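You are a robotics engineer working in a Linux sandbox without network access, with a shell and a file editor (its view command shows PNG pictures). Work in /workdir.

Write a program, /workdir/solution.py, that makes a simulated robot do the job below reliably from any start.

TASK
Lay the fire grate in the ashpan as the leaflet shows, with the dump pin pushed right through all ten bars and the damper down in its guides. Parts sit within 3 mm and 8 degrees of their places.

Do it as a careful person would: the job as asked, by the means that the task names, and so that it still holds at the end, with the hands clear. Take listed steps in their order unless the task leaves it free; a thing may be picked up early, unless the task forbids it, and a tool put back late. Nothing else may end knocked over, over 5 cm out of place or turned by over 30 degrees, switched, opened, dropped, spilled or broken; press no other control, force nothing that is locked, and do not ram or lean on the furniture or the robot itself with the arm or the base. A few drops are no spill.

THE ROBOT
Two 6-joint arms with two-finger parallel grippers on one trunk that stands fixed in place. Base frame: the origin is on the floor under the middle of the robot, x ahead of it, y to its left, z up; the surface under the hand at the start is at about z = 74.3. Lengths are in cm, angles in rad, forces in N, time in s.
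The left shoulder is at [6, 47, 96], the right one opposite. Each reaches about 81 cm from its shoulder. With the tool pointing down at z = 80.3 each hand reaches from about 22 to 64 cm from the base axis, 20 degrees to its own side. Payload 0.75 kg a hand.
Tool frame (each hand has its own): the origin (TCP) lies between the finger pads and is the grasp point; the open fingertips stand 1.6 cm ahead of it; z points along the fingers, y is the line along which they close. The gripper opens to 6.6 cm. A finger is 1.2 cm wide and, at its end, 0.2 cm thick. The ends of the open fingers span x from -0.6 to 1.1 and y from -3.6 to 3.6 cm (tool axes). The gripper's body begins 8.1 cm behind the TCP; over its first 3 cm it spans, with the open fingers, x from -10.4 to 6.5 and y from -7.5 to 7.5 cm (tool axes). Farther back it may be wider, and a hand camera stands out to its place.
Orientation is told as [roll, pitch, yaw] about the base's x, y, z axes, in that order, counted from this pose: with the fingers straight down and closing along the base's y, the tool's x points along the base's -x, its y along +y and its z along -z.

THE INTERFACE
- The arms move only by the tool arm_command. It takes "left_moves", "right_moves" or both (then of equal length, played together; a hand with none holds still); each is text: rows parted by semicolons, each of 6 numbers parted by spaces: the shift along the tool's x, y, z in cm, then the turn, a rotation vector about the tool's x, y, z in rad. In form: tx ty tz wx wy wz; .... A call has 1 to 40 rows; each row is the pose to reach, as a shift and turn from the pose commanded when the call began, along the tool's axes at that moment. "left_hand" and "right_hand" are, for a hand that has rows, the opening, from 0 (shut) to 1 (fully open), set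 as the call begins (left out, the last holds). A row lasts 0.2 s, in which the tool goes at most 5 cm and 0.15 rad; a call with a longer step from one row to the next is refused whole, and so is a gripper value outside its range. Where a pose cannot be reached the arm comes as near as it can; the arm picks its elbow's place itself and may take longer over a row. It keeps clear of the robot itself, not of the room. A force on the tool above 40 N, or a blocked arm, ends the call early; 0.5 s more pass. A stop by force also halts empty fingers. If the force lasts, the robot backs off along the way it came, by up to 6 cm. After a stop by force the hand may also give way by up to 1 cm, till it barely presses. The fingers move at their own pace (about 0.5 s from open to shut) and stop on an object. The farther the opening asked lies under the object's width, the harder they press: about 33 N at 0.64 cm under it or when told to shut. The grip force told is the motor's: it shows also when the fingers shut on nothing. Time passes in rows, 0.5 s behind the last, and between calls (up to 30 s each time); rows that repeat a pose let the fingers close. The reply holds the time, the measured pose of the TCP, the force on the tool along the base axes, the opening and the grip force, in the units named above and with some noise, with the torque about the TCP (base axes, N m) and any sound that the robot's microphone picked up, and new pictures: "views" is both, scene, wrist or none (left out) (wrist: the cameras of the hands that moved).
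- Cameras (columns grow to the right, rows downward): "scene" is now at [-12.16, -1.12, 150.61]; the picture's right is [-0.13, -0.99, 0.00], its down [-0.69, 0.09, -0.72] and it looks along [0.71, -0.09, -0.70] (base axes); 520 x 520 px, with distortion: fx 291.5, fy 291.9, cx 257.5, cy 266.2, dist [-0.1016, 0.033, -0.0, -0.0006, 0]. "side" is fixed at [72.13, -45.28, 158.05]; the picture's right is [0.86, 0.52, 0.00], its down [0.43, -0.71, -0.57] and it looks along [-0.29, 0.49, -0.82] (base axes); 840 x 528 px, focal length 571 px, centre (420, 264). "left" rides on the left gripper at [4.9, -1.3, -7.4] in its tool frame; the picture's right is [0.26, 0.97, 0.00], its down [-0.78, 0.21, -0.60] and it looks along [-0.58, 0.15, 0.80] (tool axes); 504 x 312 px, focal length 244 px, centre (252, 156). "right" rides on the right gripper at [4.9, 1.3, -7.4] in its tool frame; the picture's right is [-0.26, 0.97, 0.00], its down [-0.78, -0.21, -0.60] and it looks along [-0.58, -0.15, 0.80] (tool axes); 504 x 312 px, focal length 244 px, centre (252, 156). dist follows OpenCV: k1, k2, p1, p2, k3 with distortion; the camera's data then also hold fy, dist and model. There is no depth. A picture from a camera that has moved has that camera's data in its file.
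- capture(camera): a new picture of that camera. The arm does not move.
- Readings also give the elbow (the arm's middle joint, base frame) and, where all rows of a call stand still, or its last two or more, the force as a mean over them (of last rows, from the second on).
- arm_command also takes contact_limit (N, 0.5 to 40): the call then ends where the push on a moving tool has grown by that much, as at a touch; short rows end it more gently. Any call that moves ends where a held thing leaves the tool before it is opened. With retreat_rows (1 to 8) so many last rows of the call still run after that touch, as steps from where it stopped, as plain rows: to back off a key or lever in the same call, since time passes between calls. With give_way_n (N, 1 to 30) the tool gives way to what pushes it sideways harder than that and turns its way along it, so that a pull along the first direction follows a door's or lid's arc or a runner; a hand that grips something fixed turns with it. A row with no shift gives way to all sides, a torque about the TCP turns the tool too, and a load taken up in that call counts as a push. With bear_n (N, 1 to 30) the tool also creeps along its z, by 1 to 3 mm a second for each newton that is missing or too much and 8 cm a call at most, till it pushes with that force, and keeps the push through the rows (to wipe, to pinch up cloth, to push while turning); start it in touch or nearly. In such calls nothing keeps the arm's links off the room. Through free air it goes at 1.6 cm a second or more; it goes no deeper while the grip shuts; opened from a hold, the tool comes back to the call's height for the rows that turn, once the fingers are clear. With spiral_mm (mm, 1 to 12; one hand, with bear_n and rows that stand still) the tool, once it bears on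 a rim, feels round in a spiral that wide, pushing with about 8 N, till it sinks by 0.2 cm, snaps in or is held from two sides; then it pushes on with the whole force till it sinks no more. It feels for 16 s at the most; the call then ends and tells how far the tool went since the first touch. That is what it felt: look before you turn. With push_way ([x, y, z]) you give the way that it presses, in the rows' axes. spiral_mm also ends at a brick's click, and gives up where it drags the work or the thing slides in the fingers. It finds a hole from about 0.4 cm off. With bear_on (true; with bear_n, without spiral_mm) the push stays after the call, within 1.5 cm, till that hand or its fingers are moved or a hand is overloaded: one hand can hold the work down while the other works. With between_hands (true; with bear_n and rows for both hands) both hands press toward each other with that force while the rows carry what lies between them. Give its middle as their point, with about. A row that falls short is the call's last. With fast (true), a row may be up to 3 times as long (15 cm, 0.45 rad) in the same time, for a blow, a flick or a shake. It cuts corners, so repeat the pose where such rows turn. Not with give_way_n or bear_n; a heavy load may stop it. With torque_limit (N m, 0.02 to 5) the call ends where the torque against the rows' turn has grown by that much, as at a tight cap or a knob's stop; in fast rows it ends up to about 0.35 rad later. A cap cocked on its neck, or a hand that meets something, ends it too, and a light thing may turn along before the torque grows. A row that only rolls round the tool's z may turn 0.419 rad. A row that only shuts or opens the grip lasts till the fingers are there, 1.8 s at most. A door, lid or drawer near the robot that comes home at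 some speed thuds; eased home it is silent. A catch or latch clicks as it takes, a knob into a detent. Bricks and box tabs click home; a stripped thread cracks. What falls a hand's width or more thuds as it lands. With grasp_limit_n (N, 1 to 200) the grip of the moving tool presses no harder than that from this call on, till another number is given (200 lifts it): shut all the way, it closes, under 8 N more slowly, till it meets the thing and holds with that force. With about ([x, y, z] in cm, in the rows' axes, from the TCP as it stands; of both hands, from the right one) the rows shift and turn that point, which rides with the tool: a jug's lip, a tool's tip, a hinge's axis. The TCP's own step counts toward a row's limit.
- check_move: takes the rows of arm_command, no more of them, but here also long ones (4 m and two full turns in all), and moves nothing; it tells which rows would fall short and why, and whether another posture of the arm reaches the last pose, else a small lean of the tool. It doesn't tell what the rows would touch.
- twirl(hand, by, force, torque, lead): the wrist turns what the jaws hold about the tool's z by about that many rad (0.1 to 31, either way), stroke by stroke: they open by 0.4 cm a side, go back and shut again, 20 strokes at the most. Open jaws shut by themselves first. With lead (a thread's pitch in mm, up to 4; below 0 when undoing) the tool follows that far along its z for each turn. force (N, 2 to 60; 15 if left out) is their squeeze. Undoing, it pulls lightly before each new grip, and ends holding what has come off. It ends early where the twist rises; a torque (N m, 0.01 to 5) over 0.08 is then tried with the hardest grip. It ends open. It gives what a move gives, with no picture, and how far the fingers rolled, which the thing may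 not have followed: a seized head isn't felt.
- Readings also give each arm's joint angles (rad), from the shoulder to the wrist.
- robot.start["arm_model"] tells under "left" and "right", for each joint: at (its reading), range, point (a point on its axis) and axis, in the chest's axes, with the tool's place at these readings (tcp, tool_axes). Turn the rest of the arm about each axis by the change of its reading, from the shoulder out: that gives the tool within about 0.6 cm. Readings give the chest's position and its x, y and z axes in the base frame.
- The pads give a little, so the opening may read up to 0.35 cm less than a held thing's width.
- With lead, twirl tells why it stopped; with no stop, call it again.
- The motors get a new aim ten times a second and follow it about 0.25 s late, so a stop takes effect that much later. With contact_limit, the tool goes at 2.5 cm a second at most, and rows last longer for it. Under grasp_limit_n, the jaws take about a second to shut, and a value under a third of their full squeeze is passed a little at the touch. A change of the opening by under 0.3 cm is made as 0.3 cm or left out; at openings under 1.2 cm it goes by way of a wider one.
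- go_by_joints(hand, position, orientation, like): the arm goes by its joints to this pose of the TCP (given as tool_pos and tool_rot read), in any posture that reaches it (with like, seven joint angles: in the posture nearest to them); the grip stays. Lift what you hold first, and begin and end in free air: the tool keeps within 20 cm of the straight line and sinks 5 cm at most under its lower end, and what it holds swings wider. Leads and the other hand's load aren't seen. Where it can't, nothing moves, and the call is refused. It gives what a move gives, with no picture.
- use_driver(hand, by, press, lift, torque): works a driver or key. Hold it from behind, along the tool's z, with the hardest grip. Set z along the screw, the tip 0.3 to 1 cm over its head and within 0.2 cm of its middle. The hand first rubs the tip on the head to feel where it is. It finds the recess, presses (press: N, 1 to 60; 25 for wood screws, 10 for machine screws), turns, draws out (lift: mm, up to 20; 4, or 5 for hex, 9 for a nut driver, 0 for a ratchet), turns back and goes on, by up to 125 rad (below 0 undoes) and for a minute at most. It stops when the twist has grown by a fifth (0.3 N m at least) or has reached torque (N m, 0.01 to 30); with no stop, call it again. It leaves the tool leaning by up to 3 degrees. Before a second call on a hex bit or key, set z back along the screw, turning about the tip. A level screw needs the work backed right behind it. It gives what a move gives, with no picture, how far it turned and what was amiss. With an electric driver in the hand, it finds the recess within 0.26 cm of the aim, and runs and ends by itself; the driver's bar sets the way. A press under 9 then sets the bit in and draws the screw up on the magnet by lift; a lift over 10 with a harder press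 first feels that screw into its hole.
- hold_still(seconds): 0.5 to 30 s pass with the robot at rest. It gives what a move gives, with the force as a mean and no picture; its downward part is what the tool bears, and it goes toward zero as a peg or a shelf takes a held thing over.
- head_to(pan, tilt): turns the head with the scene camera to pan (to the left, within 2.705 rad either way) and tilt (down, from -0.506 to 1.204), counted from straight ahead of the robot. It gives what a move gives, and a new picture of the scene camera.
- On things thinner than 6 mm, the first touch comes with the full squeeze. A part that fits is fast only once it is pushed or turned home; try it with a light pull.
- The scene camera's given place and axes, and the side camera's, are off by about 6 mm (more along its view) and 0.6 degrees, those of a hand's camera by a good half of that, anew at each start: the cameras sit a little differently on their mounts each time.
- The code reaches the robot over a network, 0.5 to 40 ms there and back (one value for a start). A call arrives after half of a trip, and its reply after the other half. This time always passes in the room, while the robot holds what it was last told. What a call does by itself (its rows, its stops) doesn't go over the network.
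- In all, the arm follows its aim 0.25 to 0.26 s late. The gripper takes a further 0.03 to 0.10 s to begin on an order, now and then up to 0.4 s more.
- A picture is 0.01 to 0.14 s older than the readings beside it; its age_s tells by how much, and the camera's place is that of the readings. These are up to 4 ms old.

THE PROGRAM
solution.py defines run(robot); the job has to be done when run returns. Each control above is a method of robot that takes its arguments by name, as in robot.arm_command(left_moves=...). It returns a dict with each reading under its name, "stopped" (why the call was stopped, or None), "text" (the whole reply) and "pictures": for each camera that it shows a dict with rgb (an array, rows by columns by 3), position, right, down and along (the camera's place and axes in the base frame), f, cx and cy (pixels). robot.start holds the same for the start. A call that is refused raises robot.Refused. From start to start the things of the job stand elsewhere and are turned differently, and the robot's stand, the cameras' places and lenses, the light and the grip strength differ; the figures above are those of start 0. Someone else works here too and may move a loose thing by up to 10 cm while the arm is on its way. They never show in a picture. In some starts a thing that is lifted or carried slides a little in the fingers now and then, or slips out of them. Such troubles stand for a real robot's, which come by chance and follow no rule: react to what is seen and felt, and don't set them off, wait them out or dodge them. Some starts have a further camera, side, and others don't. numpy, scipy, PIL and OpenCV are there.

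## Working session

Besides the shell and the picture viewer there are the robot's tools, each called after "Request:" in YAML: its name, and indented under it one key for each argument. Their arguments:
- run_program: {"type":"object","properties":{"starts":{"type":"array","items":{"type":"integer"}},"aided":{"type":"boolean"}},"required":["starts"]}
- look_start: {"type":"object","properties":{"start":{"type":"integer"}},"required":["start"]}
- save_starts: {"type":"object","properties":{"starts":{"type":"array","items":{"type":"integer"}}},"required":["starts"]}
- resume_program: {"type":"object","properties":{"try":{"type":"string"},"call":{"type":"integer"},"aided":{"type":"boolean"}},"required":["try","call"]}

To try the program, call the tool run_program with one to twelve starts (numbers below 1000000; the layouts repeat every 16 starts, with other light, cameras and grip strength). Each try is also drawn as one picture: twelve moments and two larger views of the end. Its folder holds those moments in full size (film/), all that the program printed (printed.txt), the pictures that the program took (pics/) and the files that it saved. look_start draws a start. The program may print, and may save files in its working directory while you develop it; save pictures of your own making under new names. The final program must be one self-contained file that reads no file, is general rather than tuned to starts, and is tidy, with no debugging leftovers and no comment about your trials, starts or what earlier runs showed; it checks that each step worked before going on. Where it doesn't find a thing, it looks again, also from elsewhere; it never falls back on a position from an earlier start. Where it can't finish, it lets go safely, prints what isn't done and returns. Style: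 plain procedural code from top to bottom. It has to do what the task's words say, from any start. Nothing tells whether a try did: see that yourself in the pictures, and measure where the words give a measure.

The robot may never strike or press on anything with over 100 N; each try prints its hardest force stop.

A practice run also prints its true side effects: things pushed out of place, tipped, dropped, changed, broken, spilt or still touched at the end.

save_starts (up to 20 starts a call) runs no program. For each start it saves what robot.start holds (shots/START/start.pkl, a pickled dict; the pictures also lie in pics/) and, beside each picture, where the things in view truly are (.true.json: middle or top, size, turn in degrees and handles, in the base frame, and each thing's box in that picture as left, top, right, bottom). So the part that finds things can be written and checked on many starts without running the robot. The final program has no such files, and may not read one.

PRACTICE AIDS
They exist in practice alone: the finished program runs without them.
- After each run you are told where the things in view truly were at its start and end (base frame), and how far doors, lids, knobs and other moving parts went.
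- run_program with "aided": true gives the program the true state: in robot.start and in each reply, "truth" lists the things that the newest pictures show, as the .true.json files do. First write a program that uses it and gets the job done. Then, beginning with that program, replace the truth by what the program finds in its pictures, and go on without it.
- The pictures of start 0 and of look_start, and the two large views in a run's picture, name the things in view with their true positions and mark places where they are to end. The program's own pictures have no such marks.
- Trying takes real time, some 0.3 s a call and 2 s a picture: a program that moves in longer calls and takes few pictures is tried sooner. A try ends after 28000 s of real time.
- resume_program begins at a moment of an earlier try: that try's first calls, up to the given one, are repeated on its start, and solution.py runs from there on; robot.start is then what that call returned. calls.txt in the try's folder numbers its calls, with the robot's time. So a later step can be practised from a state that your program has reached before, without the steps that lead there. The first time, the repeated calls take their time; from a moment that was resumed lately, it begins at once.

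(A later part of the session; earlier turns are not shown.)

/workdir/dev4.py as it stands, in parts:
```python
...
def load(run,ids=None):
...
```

```bash
cd /workdir && cp tmp/final_056.py solution.py && grep -n "EVENT" runs/057_start132/trace.txt | cut -c1-260; echo; n=$(grep -n "EVENT" runs/057_start132/trace.txt | head -1 | cut -d: -f1); sed -n "$((n-8)),$((n+30))p" runs/057_start132/trace.txt | cut -c1-240
```

```text
112:79 EVENT arm_command stopped in row 9 (right hand): the force on the tool passed its limit at 40 N (the readings are from after the stop); the commanded pose is now the measured one None
113:80 EVENT arm_command stopped in row 7 (right hand): the force on the tool passed its limit at 40 N (the readings are from after the stop); the commanded pose is now the measured one None
114:81 EVENT arm_command stopped in row 18 (right hand): the force on the tool passed its limit at 40 N (the readings are from after the stop); the commanded pose is now the measured one None
115:82 EVENT arm_command stopped in row 14 (right hand): the force on the tool passed its limit at 40 N (the readings are from after the stop); the commanded pose is now the measured one None
116:83 EVENT arm_command stopped in row 19 (right hand): the force on the tool passed its limit at 40 N (the readings are from after the stop); the commanded pose is now the measured one None
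117:84 EVENT arm_command stopped in row 14 (right hand): the force on the tool passed its limit at 40 N (the readings are from after the stop); the commanded pose is now the measured one None
189:149 EVENT arm_command stopped in row 4 (right hand): the force on the tool passed its limit at 40 N (the readings are from after the stop); the commanded pose is now the measured one None
190:150 EVENT arm_command stopped in row 16 (right hand): the force on the tool passed its limit at 40 N (the readings are from after the stop); the commanded pose is now the measured one None
490:405 EVENT arm_command stopped in row 5 (right hand): the force on the tool passed its limit at 40 N (the readings are from after the stop); the commanded pose is now the measured one None
491:406 EVENT arm_command stopped in row 18 (right hand): the force on the tool passed its limit at 40 N (the readings are from after the stop); the commanded pose is now the measured one None
517:431 EVENT arm_command stopped in row 8 (left hand): the held thing left the tool; the commanded pose is now the measured one None
553:465 EVENT arm_command stopped in row 13 (right hand): the held thing left the tool; the commanded pose is now the measured one None

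74 r lay/grasp/spot LOOK 74 #49  [ 0.02  0.   -0.02] 1:76/250 6:78/32
75 r lay/grasp/glide 3 tip [ 12.41 -16.92   2.91] miss [0.08 0.04 0.04] [  2   6 -10  -7   5   4] o 4.7 t 176.8 
76 r assemble/lay/grasp open 0 -> 4.07 force 27.7
76 MARK lift bearer 1 cpu 42
77 r lay/lift/glide 7 tip [ 12.41 -17.1    6.34] miss [0.05 0.18 0.6 ] [  0 -13  10   2 -11   9] o 4.07 t 180.9 
78 r lift/holding/spot LOOK 78 #50  [-0.01  0.02 -0.  ] 1:81/271
78       held bearer 1 at [ 12.623 -13.781   5.221  -0.02   -0.06   -0.002] change [-0.128 -0.002  0.154  0.004 -0.063 -0.001] 
78 RESULT lift bearer 1 True
79 EVENT arm_command stopped in row 9 (right hand): the force on the tool passed its limit at 40 N (the readings are from after the stop); the commanded pose is now the measured one None
80 EVENT arm_command stopped in row 7 (right hand): the force on the tool passed its limit at 40 N (the readings are from after the stop); the commanded pose is now the measured one None
81 EVENT arm_command stopped in row 18 (right hand): the force on the tool passed its limit at 40 N (the readings are from after the stop); the commanded pose is now the measured one None
82 EVENT arm_command stopped in row 14 (right hand): the force on the tool passed its limit at 40 N (the readings are from after the stop); the commanded pose is now the measured one None
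83 EVENT arm_command stopped in row 19 (right hand): the force on the tool passed its limit at 40 N (the readings are from after the stop); the commanded pose is now the measured one None
84 EVENT arm_command stopped in row 14 (right hand): the force on the tool passed its limit at 40 N (the readings are from after the stop); the commanded pose is now the measured one None
86 r carry/travel/go_to 18 tip [-4.43 -3.43 10.03] miss [0.24 0.1  0.13] [  0  17 -36   0  20 -11] o 4.03 t 208.2 
87 l post_watcher/travel/go_to 14 tip [-13.27  10.5   15.  ] miss [ 0.01 -0.2   0.23] [ 5 -3 -1 -9 -6 10] o 6.6 t 212.0 
89 lr line_up/holding/spot LOOK 88 #51  [-0.05  0.03  0.  ] [-0.02  0.04 -0.01] 0:79/434 1:76/408 2:82/134 3:95/64 4:98/73 5:98/75 6:98/63 7:100/51 8:96/26 14:83/56
89       held bearer 1 at [-4.239 -0.103  8.404 -0.001 -0.065  0.003] change [ 0.217 -0.009  0.377  0.005 -0.071 -0.002] 
90 r line_up/steer/glide 3 tip [-4.2  -3.39  8.85] miss [0.06 0.06 0.01] [ 0  3 -6 -2  1  0] o 4.03 t 214.7 
92 lr line_up/holding/spot LOOK 91 #53  [-0.02 -0.01  0.  ] [-0.01 -0.04 -0.01] 0:84/485 1:80/417 2:86/189 3:100/56 4:100/76 5:97/75 6:98/60 7:100/50 8:96/27 14:84/58
92       held bearer 1 at [-4.068 -0.114  7.333 -0.004 -0.007 -0.003] change [-0.008 -0.003  0.017  0.003 -0.01   0.   ] 
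93 r lower_in/steer/glide 7 tip [-4.15 -3.4   5.64] miss [0.02 0.08 0.08] [-1  2 -9  6  4 -4] o 4.03 t 218.0 
95 lr lower_in/holding/spot LOOK 94 #55  [0.   0.   0.01] [-0.02  0.03 -0.02] 0:87/556 1:81/220 2:81/205 3:95/47 4:100/66 5:96/51 6:97/39 7:100/30 8:96/25 14:80/60
95       held bearer 1 at [-4.019 -0.054  4.125 -0.002  0.001 -0.001] change [-0.018 -0.001  0.007 -0.     0.002  0.001] 
96 r lay/lower_in/let_go open 4.78 -> 4.82 force 0.0
97 r lower_in/let_go/glide 6 tip [-5.68 -3.27  8.74] miss [-0.23 -0.13 -0.7 ] [ 2  2 18 -4 -9  0] o 4.82 t 222.8 
99 lr lay/lower_in/spot LOOK 98 #57  [ 0. -0.  0.] [ 0.03 -0.01 -0.02] 0:87/616 1:82/369 2:84/231 3:96/59 4:100/88 5:98/73 6:96/59 7:97/48 8:92/25 9:95/23 14:90/61
99 RESULT lay bearer 1 True
99 MARK take_stock cpu 47
101 r free_arm/park/go_to 28 tip [-29.31 -45.53  25.76] miss [ 0.03  0.11 -0.75] [-10  15  14  14 -16 -18] o 4.82 t 231.6 
103 l free_arm/park/go_to 14 tip [-29.33  35.53  25.33] miss [ 0.28 -0.12 -0.4 ] [-10  31  -9  12   2 -19] o 6.6 t 236.1 
104 RESULT take_stock None
104 MARK lay bar 3 seat [ 0.  -0.8  5.8] right -> right cost 5.5 cpu 49
106 r grasp/travel/go_to 26 tip [ -6.99 -12.58   3.14] miss [-0.18 -0.23  0.14] [  1  -9   8  12   4 -16] o 2.33 t 246.1 
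107 r lay/grasp/spot LOOK 107 #59  [-0.01  0.05 -0.03] 0:91/70 3:92/28 4:88/25 5:91/24 6:94/36 7:94/51
108 r lay/grasp/glide 3 tip [ -5.86 -12.95   2.25] miss [-0.04  0.13  0.05] [ 1 -2  3 -7 -5 14] o 2.33 t 248.0 
109 r lay/grasp/settle 1 tip [ -5.86 -12.83   2.27] miss [-0.01  0.   -0.02] [ 0  0  1 -4  0  7] o 2.33 t 249.2 
110 r lay/grasp/spot LOOK 110 #60  [-0.01  0.02 -0.  ] 0:94/59 3:96/30 4:95/21 5:91/23 6:88/36 7:96/52
111 r lay/grasp/glide 3 tip [ -4.84 -12.84   1.51] miss [ 0.04  0.02 -0.07] [  0   4  -6   6   4 -14] o 2.33 t 251.2 
```

```bash
cd /workdir && cat src/c_arms.py
```

```text
# ---------------------------------------------------------------- the arms

FULL_OPENING = 6.6
UPPER_ARM, UPPER_ARM_BEND = np.hypot(30, 6), np.arctan2(6, 30)
FOREARM_LENGTH, HAND_LENGTH = 30.0, 20.0
JOINTS = [0, 1, 3, 4, 5, 6]  # the readings that belong to real joints
FINGERS_DOWN = np.diag([-1.0, 1, -1])

# An arm's errors in the filter: joint offsets, the shoulder's place, the camera's place on the
# wrist, and a small rest that fades as the arm moves on.
BEND, SHOULDER, LENS, REST = (slice(k, k + 6) for k in (0, 6, 12, 18))
REST_SPREAD = spread(0.06, 0.0025)
SCATTER = np.array([0.8, 1.5, 2, 2, 2, 2]) * 1e-3  # how far a joint misses a small step


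def forward(arm, joints):
    """The read tool pose in the shoulder's frame, each joint's twist, and the forearm's pose."""
    ways = [arm.side * Z, Y, Y, arm.side * Z, Y, arm.side * Z]
    links = [(0, 0, 0), (6, 0, 30), (0, 0, FOREARM_LENGTH), (0, 0, 0), (0, 0, 0),
             (0, 0, HAND_LENGTH)]
    frame, frames, columns = np.eye(4), [], []
    for angle, way, link in zip(joints, ways, links):
        axis = frame[:3, :3] @ way
        columns.append(np.r_[np.cross(frame[:3, 3], axis), axis])
        frame = frame @ turned(way * angle) @ pose(link)
        frames.append(frame)
    return frame, np.array(columns).T, frames[2]


def backward(arm, tool):
    """The joint angles for a tool pose in the shoulder's frame, the arm stretched if too far."""
    wrist = tool[:3, 3] - tool[:3, 2] * HAND_LENGTH
    heading = np.arctan2(wrist[1], wrist[0])
    elbow = np.arccos(np.clip((wrist @ wrist - UPPER_ARM ** 2 - FOREARM_LENGTH ** 2)
                              / (2 * UPPER_ARM * FOREARM_LENGTH), -1, 1))
    lean = np.arctan2(np.hypot(*wrist[:2]), wrist[2]) - np.arctan2(
        FOREARM_LENGTH * np.sin(elbow), UPPER_ARM + FOREARM_LENGTH * np.cos(elbow))
    left = (turn(Z * heading) @ turn(Y * (lean + elbow))).T @ tool[:3, :3]
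    return np.array([arm.side * heading, lean - UPPER_ARM_BEND, elbow + UPPER_ARM_BEND,
                     arm.side * np.arctan2(left[1, 2], left[0, 2]),
                     np.arccos(np.clip(left[2, 2], -1, 1)),
                     arm.side * np.arctan2(left[2, 1], -left[2, 0])])


def wrist_frames(arm, joints):
    """The arm's shoulder and the frame that carries its camera, as they truly stand."""
    shoulder = nudged(arm.shoulder, arm.errors[SHOULDER])
    carrier = shoulder @ forward(arm, joints + arm.errors[BEND])[0]
    return shoulder, nudged(carrier, arm.errors[REST])


def camera_pose(arm, joints):
    return wrist_frames(arm, joints)[1] @ nudged(arm.mount, arm.errors[LENS])


def tool_pose(arm, joints=None):
    return camera_pose(arm, arm.joints if joints is None else joints) @ inverse(arm.mount)


def joints_for(arm, tool):
    """The readings at which the tool truly stands at this pose."""
    carrier = tool @ arm.mount @ inverse(nudged(arm.mount, arm.errors[LENS]))
    shoulder = nudged(arm.shoulder, arm.errors[SHOULDER])
    return backward(arm, inverse(shoulder) @ nudged(carrier, -arm.errors[REST])) - arm.errors[BEND]


def error_twists(arm, joints):
    """How each of the arm's errors moves its hand."""
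    shoulder, carrier = wrist_frames(arm, joints)
    by_joint = forward(arm, joints + arm.errors[BEND])[1]
    return np.hstack([twists(shoulder[:3, 3], shoulder[:3, :3]) @ by_joint, twists(shoulder[:3, 3]),
                      twists(apply(carrier, arm.mount[:3, 3]), carrier[:3, :3]),
                      twists(carrier[:3, 3])])


def strain(arm, tool):
    """0 for a comfortable pose, growing toward the arm's limits, inf beyond them."""
    joints = joints_for(arm, tool)
    stretch = np.minimum(joints, joints + arm.errors[BEND])[2] - UPPER_ARM_BEND
    margins = np.minimum(joints - arm.limits[:, 0], arm.limits[:, 1] - joints)
    room = (margins * (1, 4, 1, 1, 1, 1)).min()
    if stretch < 0.3 or room < 0.12 or joints[4] < 0.2 or abs(joints[3]) > 2.6:
        return np.inf
    return max(0, 0.72 - stretch) * 6 + max(0, 0.45 - joints[4]) * 3 + max(0, 0.3 - room) * 3


def friction_band(arm):
    """How far each joint's command can change before the joint turns round."""
    reach = np.hypot(*forward(arm, arm.joints)[0][:2, 3])
    return np.array([4, 0.75 * reach, 14, 6, 8, 7]) * 1e-3


def take_readings(job, reply):
    for arm in job.arms:
        axes = Rotation.from_euler("xyz", reply[arm.name + "_tool_rot"]).as_matrix() @ FINGERS_DOWN
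        arm.joints = backward(arm, pose(reply[arm.name + "_tool_pos"] - arm.root, axes))
        arm.opening = reply[arm.name + "_opening"]


def reset_command(job, arm):
    """Rows count from the commanded pose, so command one that is known. Needs free air."""
    arm.trail = np.array([-2, -4, -10, -7, -9, -1]) * 1e-3 - friction_band(arm) * (0, 1, 0, 0, 0, 0)
    arm.command = arm.joints + arm.trail + friction_band(arm) / 2
    aim = forward(arm, arm.command)[0]
    angles = Rotation.from_matrix(aim[:3, :3] @ FINGERS_DOWN).as_euler("xyz")
    try:
        take_readings(job, job.robot.go_by_joints(
            hand=arm.name, position=(aim[:3, 3] + arm.root).tolist(), orientation=angles.tolist(),
            like=np.insert(arm.command, 2, 0).tolist()))
        arm.adrift = False
    except job.robot.Refused:
        arm.adrift = True


def send(job, arm, commands, opening=None):
    """Play commanded joint angles as rows. Gives why the call was cut short, or None."""
    origin, rows = inverse(forward(arm, arm.command)[0]), []
    for last, command in zip([arm.command] + commands, commands):
        count = rows_for(0.8 * between(forward(arm, last)[0], forward(arm, command)[0]), 3.0)
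        rows += [between(np.eye(4), origin @ forward(arm, joints)[0])
                 for joints in np.linspace(last, command, count + 1)[1:]]
    order = {arm.name + "_moves": "; ".join(" ".join(f"{v:.5f}" for v in row) for row in rows)}
    if opening is not None:
        order[arm.name + "_hand"] = float(np.clip(opening / FULL_OPENING, 0, 1))
    before = tool_pose(arm)
    try:
        reply = job.robot.arm_command(**order)
    except job.robot.Refused:
        return "refused"
    take_readings(job, reply)
    fade_rest(job, arm, between(before, tool_pose(arm)))
    stop = reply["stopped"] or next((key for key in reply if "out of reach" in key), None)
    arm.command = commands[-1]
    for each in job.arms if stop else ():
        each.command, each.adrift = each.joints + each.trail + friction_band(each) / 2, True
    return stop


def follow(job, arm, path, opening=None):
    """Bring the readings along a path of joint angles, one a row. False if the arm was stopped.

    Friction holds a joint back, so its command has to lead it: by arm.trail while its angle
    falls, and by the friction band more while it grows. Every move measures that anew. In a
    stretched arm friction alone can read as the force limit, so there the move goes on, slowly
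    at first. After any other stop the arm stays halted until it is freed.
    """
    stops, stop = 0, None
    while len(path) and not arm.halted:
        start, band, taken = arm.joints, friction_band(arm), 3 if stop else 20
        lead, last, way = arm.command - start, start, np.zeros(6)
        commands = []
        for joints in np.linspace(start, path[:taken][-1], 21)[1:] if stop else path[:taken]:
            going = np.abs(joints - last) > SCATTER * 0.7
            way = np.where(going, np.sign(joints - last), way)
            last = np.where(going, joints, last)
            commands.append(last + np.where(way == 0, lead, arm.trail + band * (way > 0)))
        stop = send(job, arm, commands + commands[-1:] * 2, opening)
        if stop:
            stops += 1
            arm.halted = "force" not in stop or arm.joints[2] > 1.4 or stops > 11
            path = path[np.linalg.norm(path[:taken] - arm.joints, axis=1).argmin():]
            continue
        lead, band = arm.command - arm.joints, friction_band(arm)
        went = (arm.joints - start) * np.sign(last - start) > 3e-3
        slid = np.where(went & (way != 0), lead - band * (way > 0), arm.trail)
        arm.trail, path = np.clip(slid, lead - band, lead), path[taken:]
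    return not arm.halted


def rows_for(step, pace):
    """How many rows a nudge takes, at about pace cm a row."""
    return int(np.ceil(max(np.linalg.norm(step[:3]) / pace, np.linalg.norm(step[3:]) / 0.1, 1)))


def glide(job, arm, goal, pace=0.5, opening=None):
    """Move the tool straight to the goal."""
    start = tool_pose(arm)
    step = between(start, goal)
    count = rows_for(step, pace)
    path = [joints_for(arm, nudged(start, step * (k + 1) / count)) for k in range(count)]
    return follow(job, arm, path, opening)


def miss(arm, goal, point=TIP):
    """The nudge, about a point of the tool's frame, that the tool still lacks."""
    return between(tool_pose(arm) @ pose(point), goal @ pose(point))


def settle(job, arm, goal, frame, tolerance, tries=6):
    """Creep until a frame that rides on the tool stands at the goal, within tolerances along the
    goal's axes. Each step uses only the joints that will gain more than they scatter."""
    scale = np.kron(np.eye(2), goal[:3, :3].T) / np.array(tolerance)[:, None]
    for left in range(tries, -1, -1):
        here = tool_pose(arm) @ frame
        lack = scale @ between(here, goal)
        if np.abs(lack).max() < 1 or not left:
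            break
        effect = scale @ twists(-here[:3, 3]) @ error_twists(arm, arm.joints)[:, BEND]
        ahead = arm.command - arm.joints - arm.trail
        best = np.inf, None
        for used in list(product((0, 1), repeat=6))[1:]:
            some = effect * used
            step = np.linalg.solve(some.T @ some + 400 * np.eye(6), some.T @ lack)
            slack = np.where(step > 0, friction_band(arm) - ahead, ahead).clip(0)
            scatter = SCATTER + slack * (0.2, 0.08, 0.25, 0.25, 0.3, 0.25)
            left_over = np.sum((lack - some @ step) ** 2) + np.sum((some * scatter) ** 2)
            best = min(best, (left_over, step), key=lambda pair: pair[0])
        count = int(np.ceil(np.abs(best[1]).max() / 0.03))
        if not follow(job, arm, [arm.joints + best[1] * (k + 1) / count for k in range(count)]):
            return False
    return np.abs(lack).max() < 1.5


def relax(job, arm, trail):
    """Take back the lead that the command has built up against something in the way."""
    arm.trail = trail
    send(job, arm, [arm.joints + trail + friction_band(arm) / 2] * 3)


def set_opening(job, arm, opening):
    for _ in range(3):
        if not send(job, arm, [arm.command] * 4, opening):
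            break
```

```bash
cd /workdir && python - <<'E'
import pickle, numpy as np
np.set_printoptions(precision=1, suppress=True, linewidth=200)
d=pickle.load(open('runs/057_start132/log.pkl','rb'))
for n,c in enumerate(d['log']):
    r=c and c.get('r')
    if r and r.get('stopped') and 'force' in r['stopped']:
        print(n, 'tool', np.array(r['right_tool_pos']), 'force after', r['right_wrist_force'], 'elbow joint', r['right_joint angles'][3], 'elbow', r['right_elbow'])
E
grep -n -B1 -A3 "^149 EVENT\|^405 EVENT" runs/057_start132/trace.txt | cut -c1-150; ls runs/056_start129/film; ls runs/056_start129/pics | wc -l
```

```text
79 tool [ 66.3 -12.4  82.7] force after [-22.3, -16.2, -0.7] elbow joint 0.756 elbow [29.5, -29.6, 105.1]
80 tool [ 66.4 -12.6  82.6] force after [-6.2, -5.7, -2.4] elbow joint 0.761 elbow [29.61, -29.72, 105.08]
81 tool [ 66.5 -12.8  83.8] force after [-15.5, -11.5, -0.3] elbow joint 0.761 elbow [29.41, -29.79, 105.69]
82 tool [ 65.4 -11.7  84.1] force after [-17.6, -15.1, -0.1] elbow joint 0.766 elbow [28.91, -29.3, 106.0]
83 tool [63.8 -9.4 86. ] force after [-1.3, -2.0, -0.9] elbow joint 0.757 elbow [27.82, -28.38, 106.71]
84 tool [61.7 -7.5 86.1] force after [-1.8, -2.7, -0.8] elbow joint 0.768 elbow [26.78, -27.5, 106.99]
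149 tool [53.2  2.6 84.9] force after [-21.6, -28.5, 1.2] elbow joint 0.668 elbow [23.39, -23.7, 105.4]
150 tool [52.7  2.3 83.8] force after [-16.5, -22.4, -1.5] elbow joint 0.698 elbow [23.31, -23.61, 105.41]
405 tool [56.1 -5.4 82.6] force after [10.1, 5.8, 4.1] elbow joint 1.035 elbow [28.4, -31.49, 109.88]
406 tool [56.1 -5.4 82.6] force after [3.5, 2.4, 2.4] elbow joint 1.031 elbow [28.4, -31.4, 109.91]
188-148 r lay/lower_in/let_go open 1.58 -> 1.62 force 0.1
189:149 EVENT arm_command stopped in row 4 (right hand): the force on the tool passed its limit at 40 N (the readings are from after the stop); the co
190-150 EVENT arm_command stopped in row 16 (right hand): the force on the tool passed its limit at 40 N (the readings are from after the stop); the c
191-152 r lower_in/let_go/glide 6 tip [-3.5  -2.58  9.71] miss [-0.08 -0.02 -0.28] [ 3  9 -9 -3 11  2] o 1.63 t 337.6 
192-154 lr lay/lower_in/spot LOOK 153 #79  [ 0.01  0.01 -0.  ] [-0.   -0.   -0.03] 0:89/477 1:79/158 2:90/242 3:95/114 4:94/100 5:98/65 6:100/54 7:93/
--
489-404       held pin 13 at [-0.003 -0.689  5.871  0.002 -0.002  0.001] change [-0.006  0.    -0.017 -0.    -0.002  0.   ] 
490:405 EVENT arm_command stopped in row 5 (right hand): the force on the tool passed its limit at 40 N (the readings are from after the stop); the co
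491-406 EVENT arm_command stopped in row 18 (right hand): the force on the tool passed its limit at 40 N (the readings are from after the stop); the c
492-407 r push_pin/steer/glide 3 tip [ 0.35 -9.8   5.35] miss [-0.23  0.58 -0.06] [10  5 -5  1 -6  7] o 1.48 t 730.1 
493-409 r lay/push_pin/let_go open 2.23 -> 2.18 force 0.0
00_0s.png
01_20s.png
02_65s.png
03_102s.png
04_149s.png
05_192s.png
06_280s.png
07_348s.png
08_434s.png
09_545s.png
10_759s.png
11_844s.png
486
```

View /workdir/runs/056_start129/film.png

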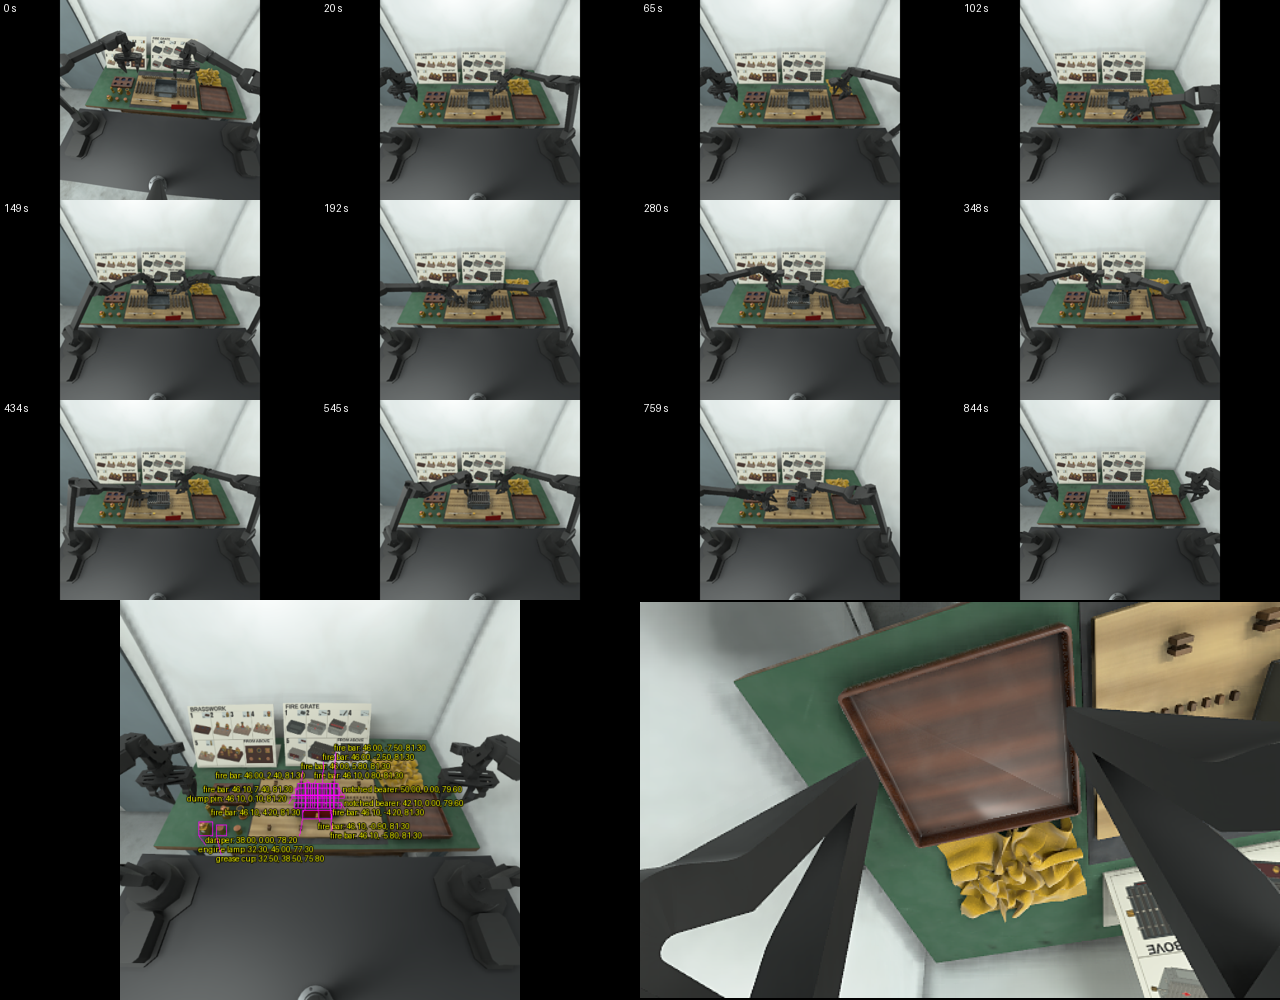

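```bash
cd /workdir && cat mont.py; grep -n "go_by_joints" runs/056_start129/calls.txt | cut -d: -f2 | tr '\n' ';'; echo; grep "MARK lay" runs/057_start129/trace.txt | cut -c1-110; ls runs/056_start129/pics | grep png | tail -90 | tr '\n' ' '
```

```text
import sys,cv2,numpy as np,glob,os
# mont.py out scale cols dir ids... ; wrist pictures are shown turned upright
out,s,cols,d=sys.argv[1],float(sys.argv[2]),int(sys.argv[3]),sys.argv[4]
T=[]
for i in sys.argv[5:]:
    f=i if os.path.exists(i) else sorted(glob.glob(f'{d}/pics/{int(i):03d}_*.png'))[0]
    im=cv2.imread(f)
    if im.shape[:2]==(312,504): im=im[::-1,::-1]
    else: im=cv2.resize(im,(504,312))
    im=cv2.resize(im,None,fx=s,fy=s,interpolation=cv2.INTER_CUBIC)
    cv2.putText(im,os.path.basename(f)[:-4],(5,20),0,0.6,(0,255,255),2); T.append(im)
while len(T)%cols: T.append(T[0]*0)
cv2.imwrite(out,np.vstack([np.hstack(T[i:i+cols]) for i in range(0,len(T),cols)]))
2 2.2 s go_by_joints;3 2.9 s go_by_joints;516 766.8 s go_by_joints;543 804.5 s go_by_joints;
43 MARK lay bearer 2 seat [4.  0.  4.1] left -> left cost 2.4 cpu 37
68 MARK lay bearer 1 seat [-4.   0.   4.1] right -> right cost 2.4 cpu 46
103 MARK lay bar 3 seat [ 0.  -0.8  5.8] right -> right cost 1.8 cpu 59
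126 MARK lay bar 4 seat [ 0.  -2.5  5.8] right -> right cost 2.1 cpu 68
157 MARK lay bar 5 seat [ 0.  -4.1  5.8] right -> right cost 2.0 cpu 77
178 MARK lay bar 6 seat [ 0.  -5.8  5.8] right -> right cost 1.9 cpu 84
201 MARK lay bar 7 seat [ 0.  -7.5  5.8] right -> right cost 2.1 cpu 92
222 MARK lay bar 8 seat [0.  0.8 5.8] left -> left cost 3.5 cpu 99
245 MARK lay bar 9 seat [0.  2.5 5.8] left -> left cost 3.0 cpu 107
269 MARK lay bar 10 seat [0.  4.1 5.8] left -> left cost 2.3 cpu 116
291 MARK lay bar 11 seat [0.  5.8 5.8] left -> left cost 2.0 cpu 123
314 MARK lay bar 12 seat [0.  7.5 5.8] left -> left cost 2.2 cpu 130
335 MARK lay pin 13 seat [0.  0.2 5.8] right -> right cost 0.4 cpu 134
406 MARK lay damper 14 seat [-7.   0.   2.7] right -> right cost 4.2 cpu 147
392_left.png 394_right.png 395_left.png 398_right.png 399_left.png 402_right.png 404_right.png 408_right.png 413_left.png 414_right.png 419_left.png 420_right.png 426_left.png 427_right.png 430_left.png 431_right.png 433_left.png 434_right.png 436_left.png 437_right.png 440_left.png 441_right.png 443_left.png 444_right.png 446_left.png 447_right.png 449_left.png 450_right.png 452_left.png 453_right.png 455_left.png 456_right.png 458_left.png 459_right.png 461_left.png 462_right.png 468_right.png 469_left.png 470_right.png 475_right.png 477_right.png 487_right.png 493_left.png 494_right.png 497_left.png 498_right.png 501_left.png 502_right.png 505_left.png 506_right.png 512_left.png 513_right.png 515_left.png 516_right.png 520_left.png 521_right.png 524_left.png 525_right.png 528_left.png 529_right.png 531_left.png 532_right.png 535_left.png 536_right.png 539_left.png 540_right.png 542_left.png 543_right.png 546_left.png 547_right.png 550_left.png 551_right.png 554_left.png 555_right.png 565_left.png 566_right.png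 568_left.png 569_right.png 572_left.png 573_right.png 576_left.png 577_right.png 580_left.png 581_right.png 584_left.png 585_right.png 592_right.png 595_right.png 598_left.png 601_left.png 
```

```bash
cd /workdir && python mont.py tmp/m.png 0.62 4 runs/056_start129 487 494 502 506 513 516 521 525 529 532 536 540 543 547 551 555 566 573 581 585 && sed -n 500,558p runs/056_start129/calls.txt | tr '\n' ';'; grep -n "def slide_damper" -A48 src/h_skills.py
```

```text
500 744.2 s arm_command;501 745.3 s arm_command;502 745.3 s capture;503 745.4 s capture;504 747.8 s arm_command;505 749.5 s arm_command;506 749.5 s capture;507 749.5 s capture;508 751.6 s arm_command;509 753.0 s arm_command;510 753.0 s capture;511 753.0 s capture;512 756.2 s arm_command;513 759.1 s arm_command;514 764.1 s arm_command;515 766.0 s arm_command;516 766.8 s go_by_joints;517 768.3 s arm_command;518 773.3 s arm_command;519 775.2 s arm_command;520 775.2 s capture;521 775.3 s capture;522 777.6 s arm_command;523 777.6 s capture;524 777.6 s capture;525 780.1 s arm_command;526 781.8 s arm_command;527 781.8 s capture;528 781.8 s capture;529 784.1 s arm_command;530 785.5 s arm_command;531 785.5 s capture;532 785.5 s capture;533 787.8 s arm_command;534 789.1 s arm_command;535 789.1 s capture;536 789.1 s capture;537 792.4 s arm_command;538 794.5 s arm_command;539 794.5 s capture;540 794.6 s capture;541 800.3 s arm_command;542 803.8 s arm_command;543 804.5 s go_by_joints;544 809.6 s arm_command;545 810.9 s arm_command;546 810.9 s capture;547 816.2 s arm_command;548 817.8 s arm_command;549 817.8 s capture;550 823.2 s arm_command;551 824.8 s arm_command;552 824.8 s capture;553 830.1 s arm_command;554 833.1 s arm_command;555 833.1 s capture;556 838.1 s arm_command;557 843.1 s arm_command;558 844.4 s arm_command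;281:def slide_damper(job, thing, seat, release):
282-    """Slide the held damper down its guides. It goes in tipped: the low corner feels its way down
283-    the pan's wall, which leads it behind the lip, and across to its guide, which centres it."""
284-    def corner(side):
285-        return np.array([0, 6 * side, -2.2])
286-
287-    def goal(ahead, outward, height, tip):
288-        frame = pose(corner(side) + (ahead, outward * side, height), turn((-tip * side, -0.03, 0)))
289-        return place_of(job, job.pan) @ seat @ frame @ pose(-corner(side))
290-
291-    def heights():
292-        here = inverse(place_of(job, job.pan) @ seat) @ place_of(job, thing)
293-        return apply(here, [corner(side), corner(-side)])[:, 2] + 2.2
294-
295-    def feel(*stops):
296-        for stop in stops:
297-            steer(job, thing, goal(*stop))
298-            arm.trail = trail
299-        loosen(job, thing, spread(0.08, 0.025))
300-        return holding(job, eyes, thing)
301-
302-    arm, side = thing.on, thing.on.side
303-    tools = [goal(-1, 0, height, 0) @ inverse(own_pose(thing)) for height in (8, 0)]
304-    if not carry(job, thing, goal(-1, -0.3, 4.7, 0.1)):
305-        return False
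306-    eyes = post_watcher(job, arm, (seat[0, 3], 0, 5.5), (0.35, -0.8 * arm.side, -0.6), tools)
307-    for _ in range(4):
308-        if not line_up(job, eyes, thing, lambda: goal(-0.35, -0.3, 4.4, 0.1),
309-                       (0.15, 0.12, 0.2, 0.02, 0.03, 0.008), corner(side)):
310-            return False
311-        trail = arm.trail
312-        if not feel((0.22, -0.3, 4.3, 0.1), (0.2, -0.3, 2.7, 0.1)):
313-            return False
314-        if heights()[0] < 3.2 and not feel((0.15, 0.3, 2.7, 0.1), (0.12, 0.25, 2.3, 0.02)):
315-            return False
316-        if heights().max() < 3.1 and not feel((0.03, 0, 1.2, 0), (0, 0, 0, 0)):
317-            return False
318-        if heights().max() < 0.9:
319-            let_go(job, thing, place_of(job, job.pan) @ seat, job.pan)
320-            return spot(job, eyes, thing, spread(0.5, 0.1))
321-        glide(job, arm, raised(tool_pose(arm), 4.7 - heights().min()))
322-        arm.trail, side = trail, -side
323-        loosen(job, thing, CARRIED)
324-    return False
325-
326-
327-PIN_POINT = 10.9 * Y
328-PIN_ENTRY = -9.0 * Y  # the first hole, from the pin's seat
329-
```

View /workdir/tmp/m.png

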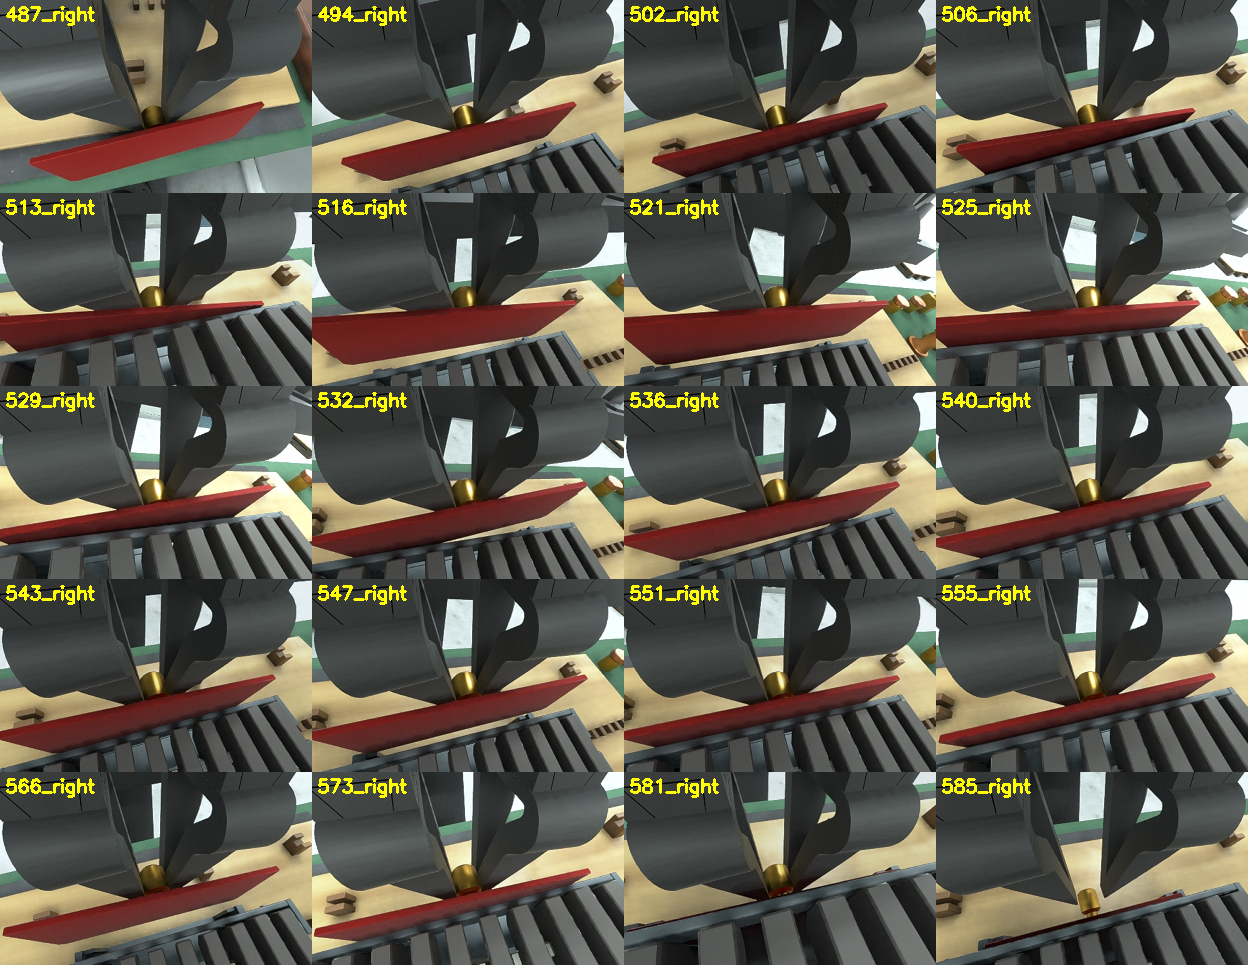

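```bash
cd /workdir && md5sum solution.py tmp/final_056.py && grep -n -i "trial\|earlier run\|debug\|TODO\|start [0-9]\|practice" solution.py; sed -n 1,30p solution.py; grep -n "print(" solution.py
```

```text
544a91624431077594907759b93834a6  solution.py
544a91624431077594907759b93834a6  tmp/final_056.py
603:    """How well the picture shows each sample's edge, at each of its trial pixels."""
"""Lay the fire grate: two bearers, ten bars, the dump pin and the damper.

Every part has a model of convex solids. The hand cameras fit the models' edges to their
pictures, and one Kalman filter keeps the parts' places and the arms' errors. Places are told
in the kit's frame: from the middle of the board's top, x away from the robot, y left, z up.
"""
from itertools import product
from types import SimpleNamespace as Record

import cv2
import numpy as np
from scipy.linalg import block_diag
from scipy.spatial import ConvexHull
from scipy.spatial.transform import Rotation

# ---------------------------------------------------------------- poses (4 x 4, cm and rad)

X, Y, Z = np.eye(3)
BOTH = (-1, 1)


def turn(vector):
    return cv2.Rodrigues(np.array(vector, float))[0]


def turn_of(matrix):
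    return Rotation.from_matrix(matrix).as_rotvec()


def pose(place=(0, 0, 0), axes=np.eye(3)):
2424:        print("Not done, still to be put in:",
2427:        print("The grate is laid, the pin pushed through and the damper down.")
2433:        print("Not done: the kit's board could not be made out, so nothing was laid.")
```

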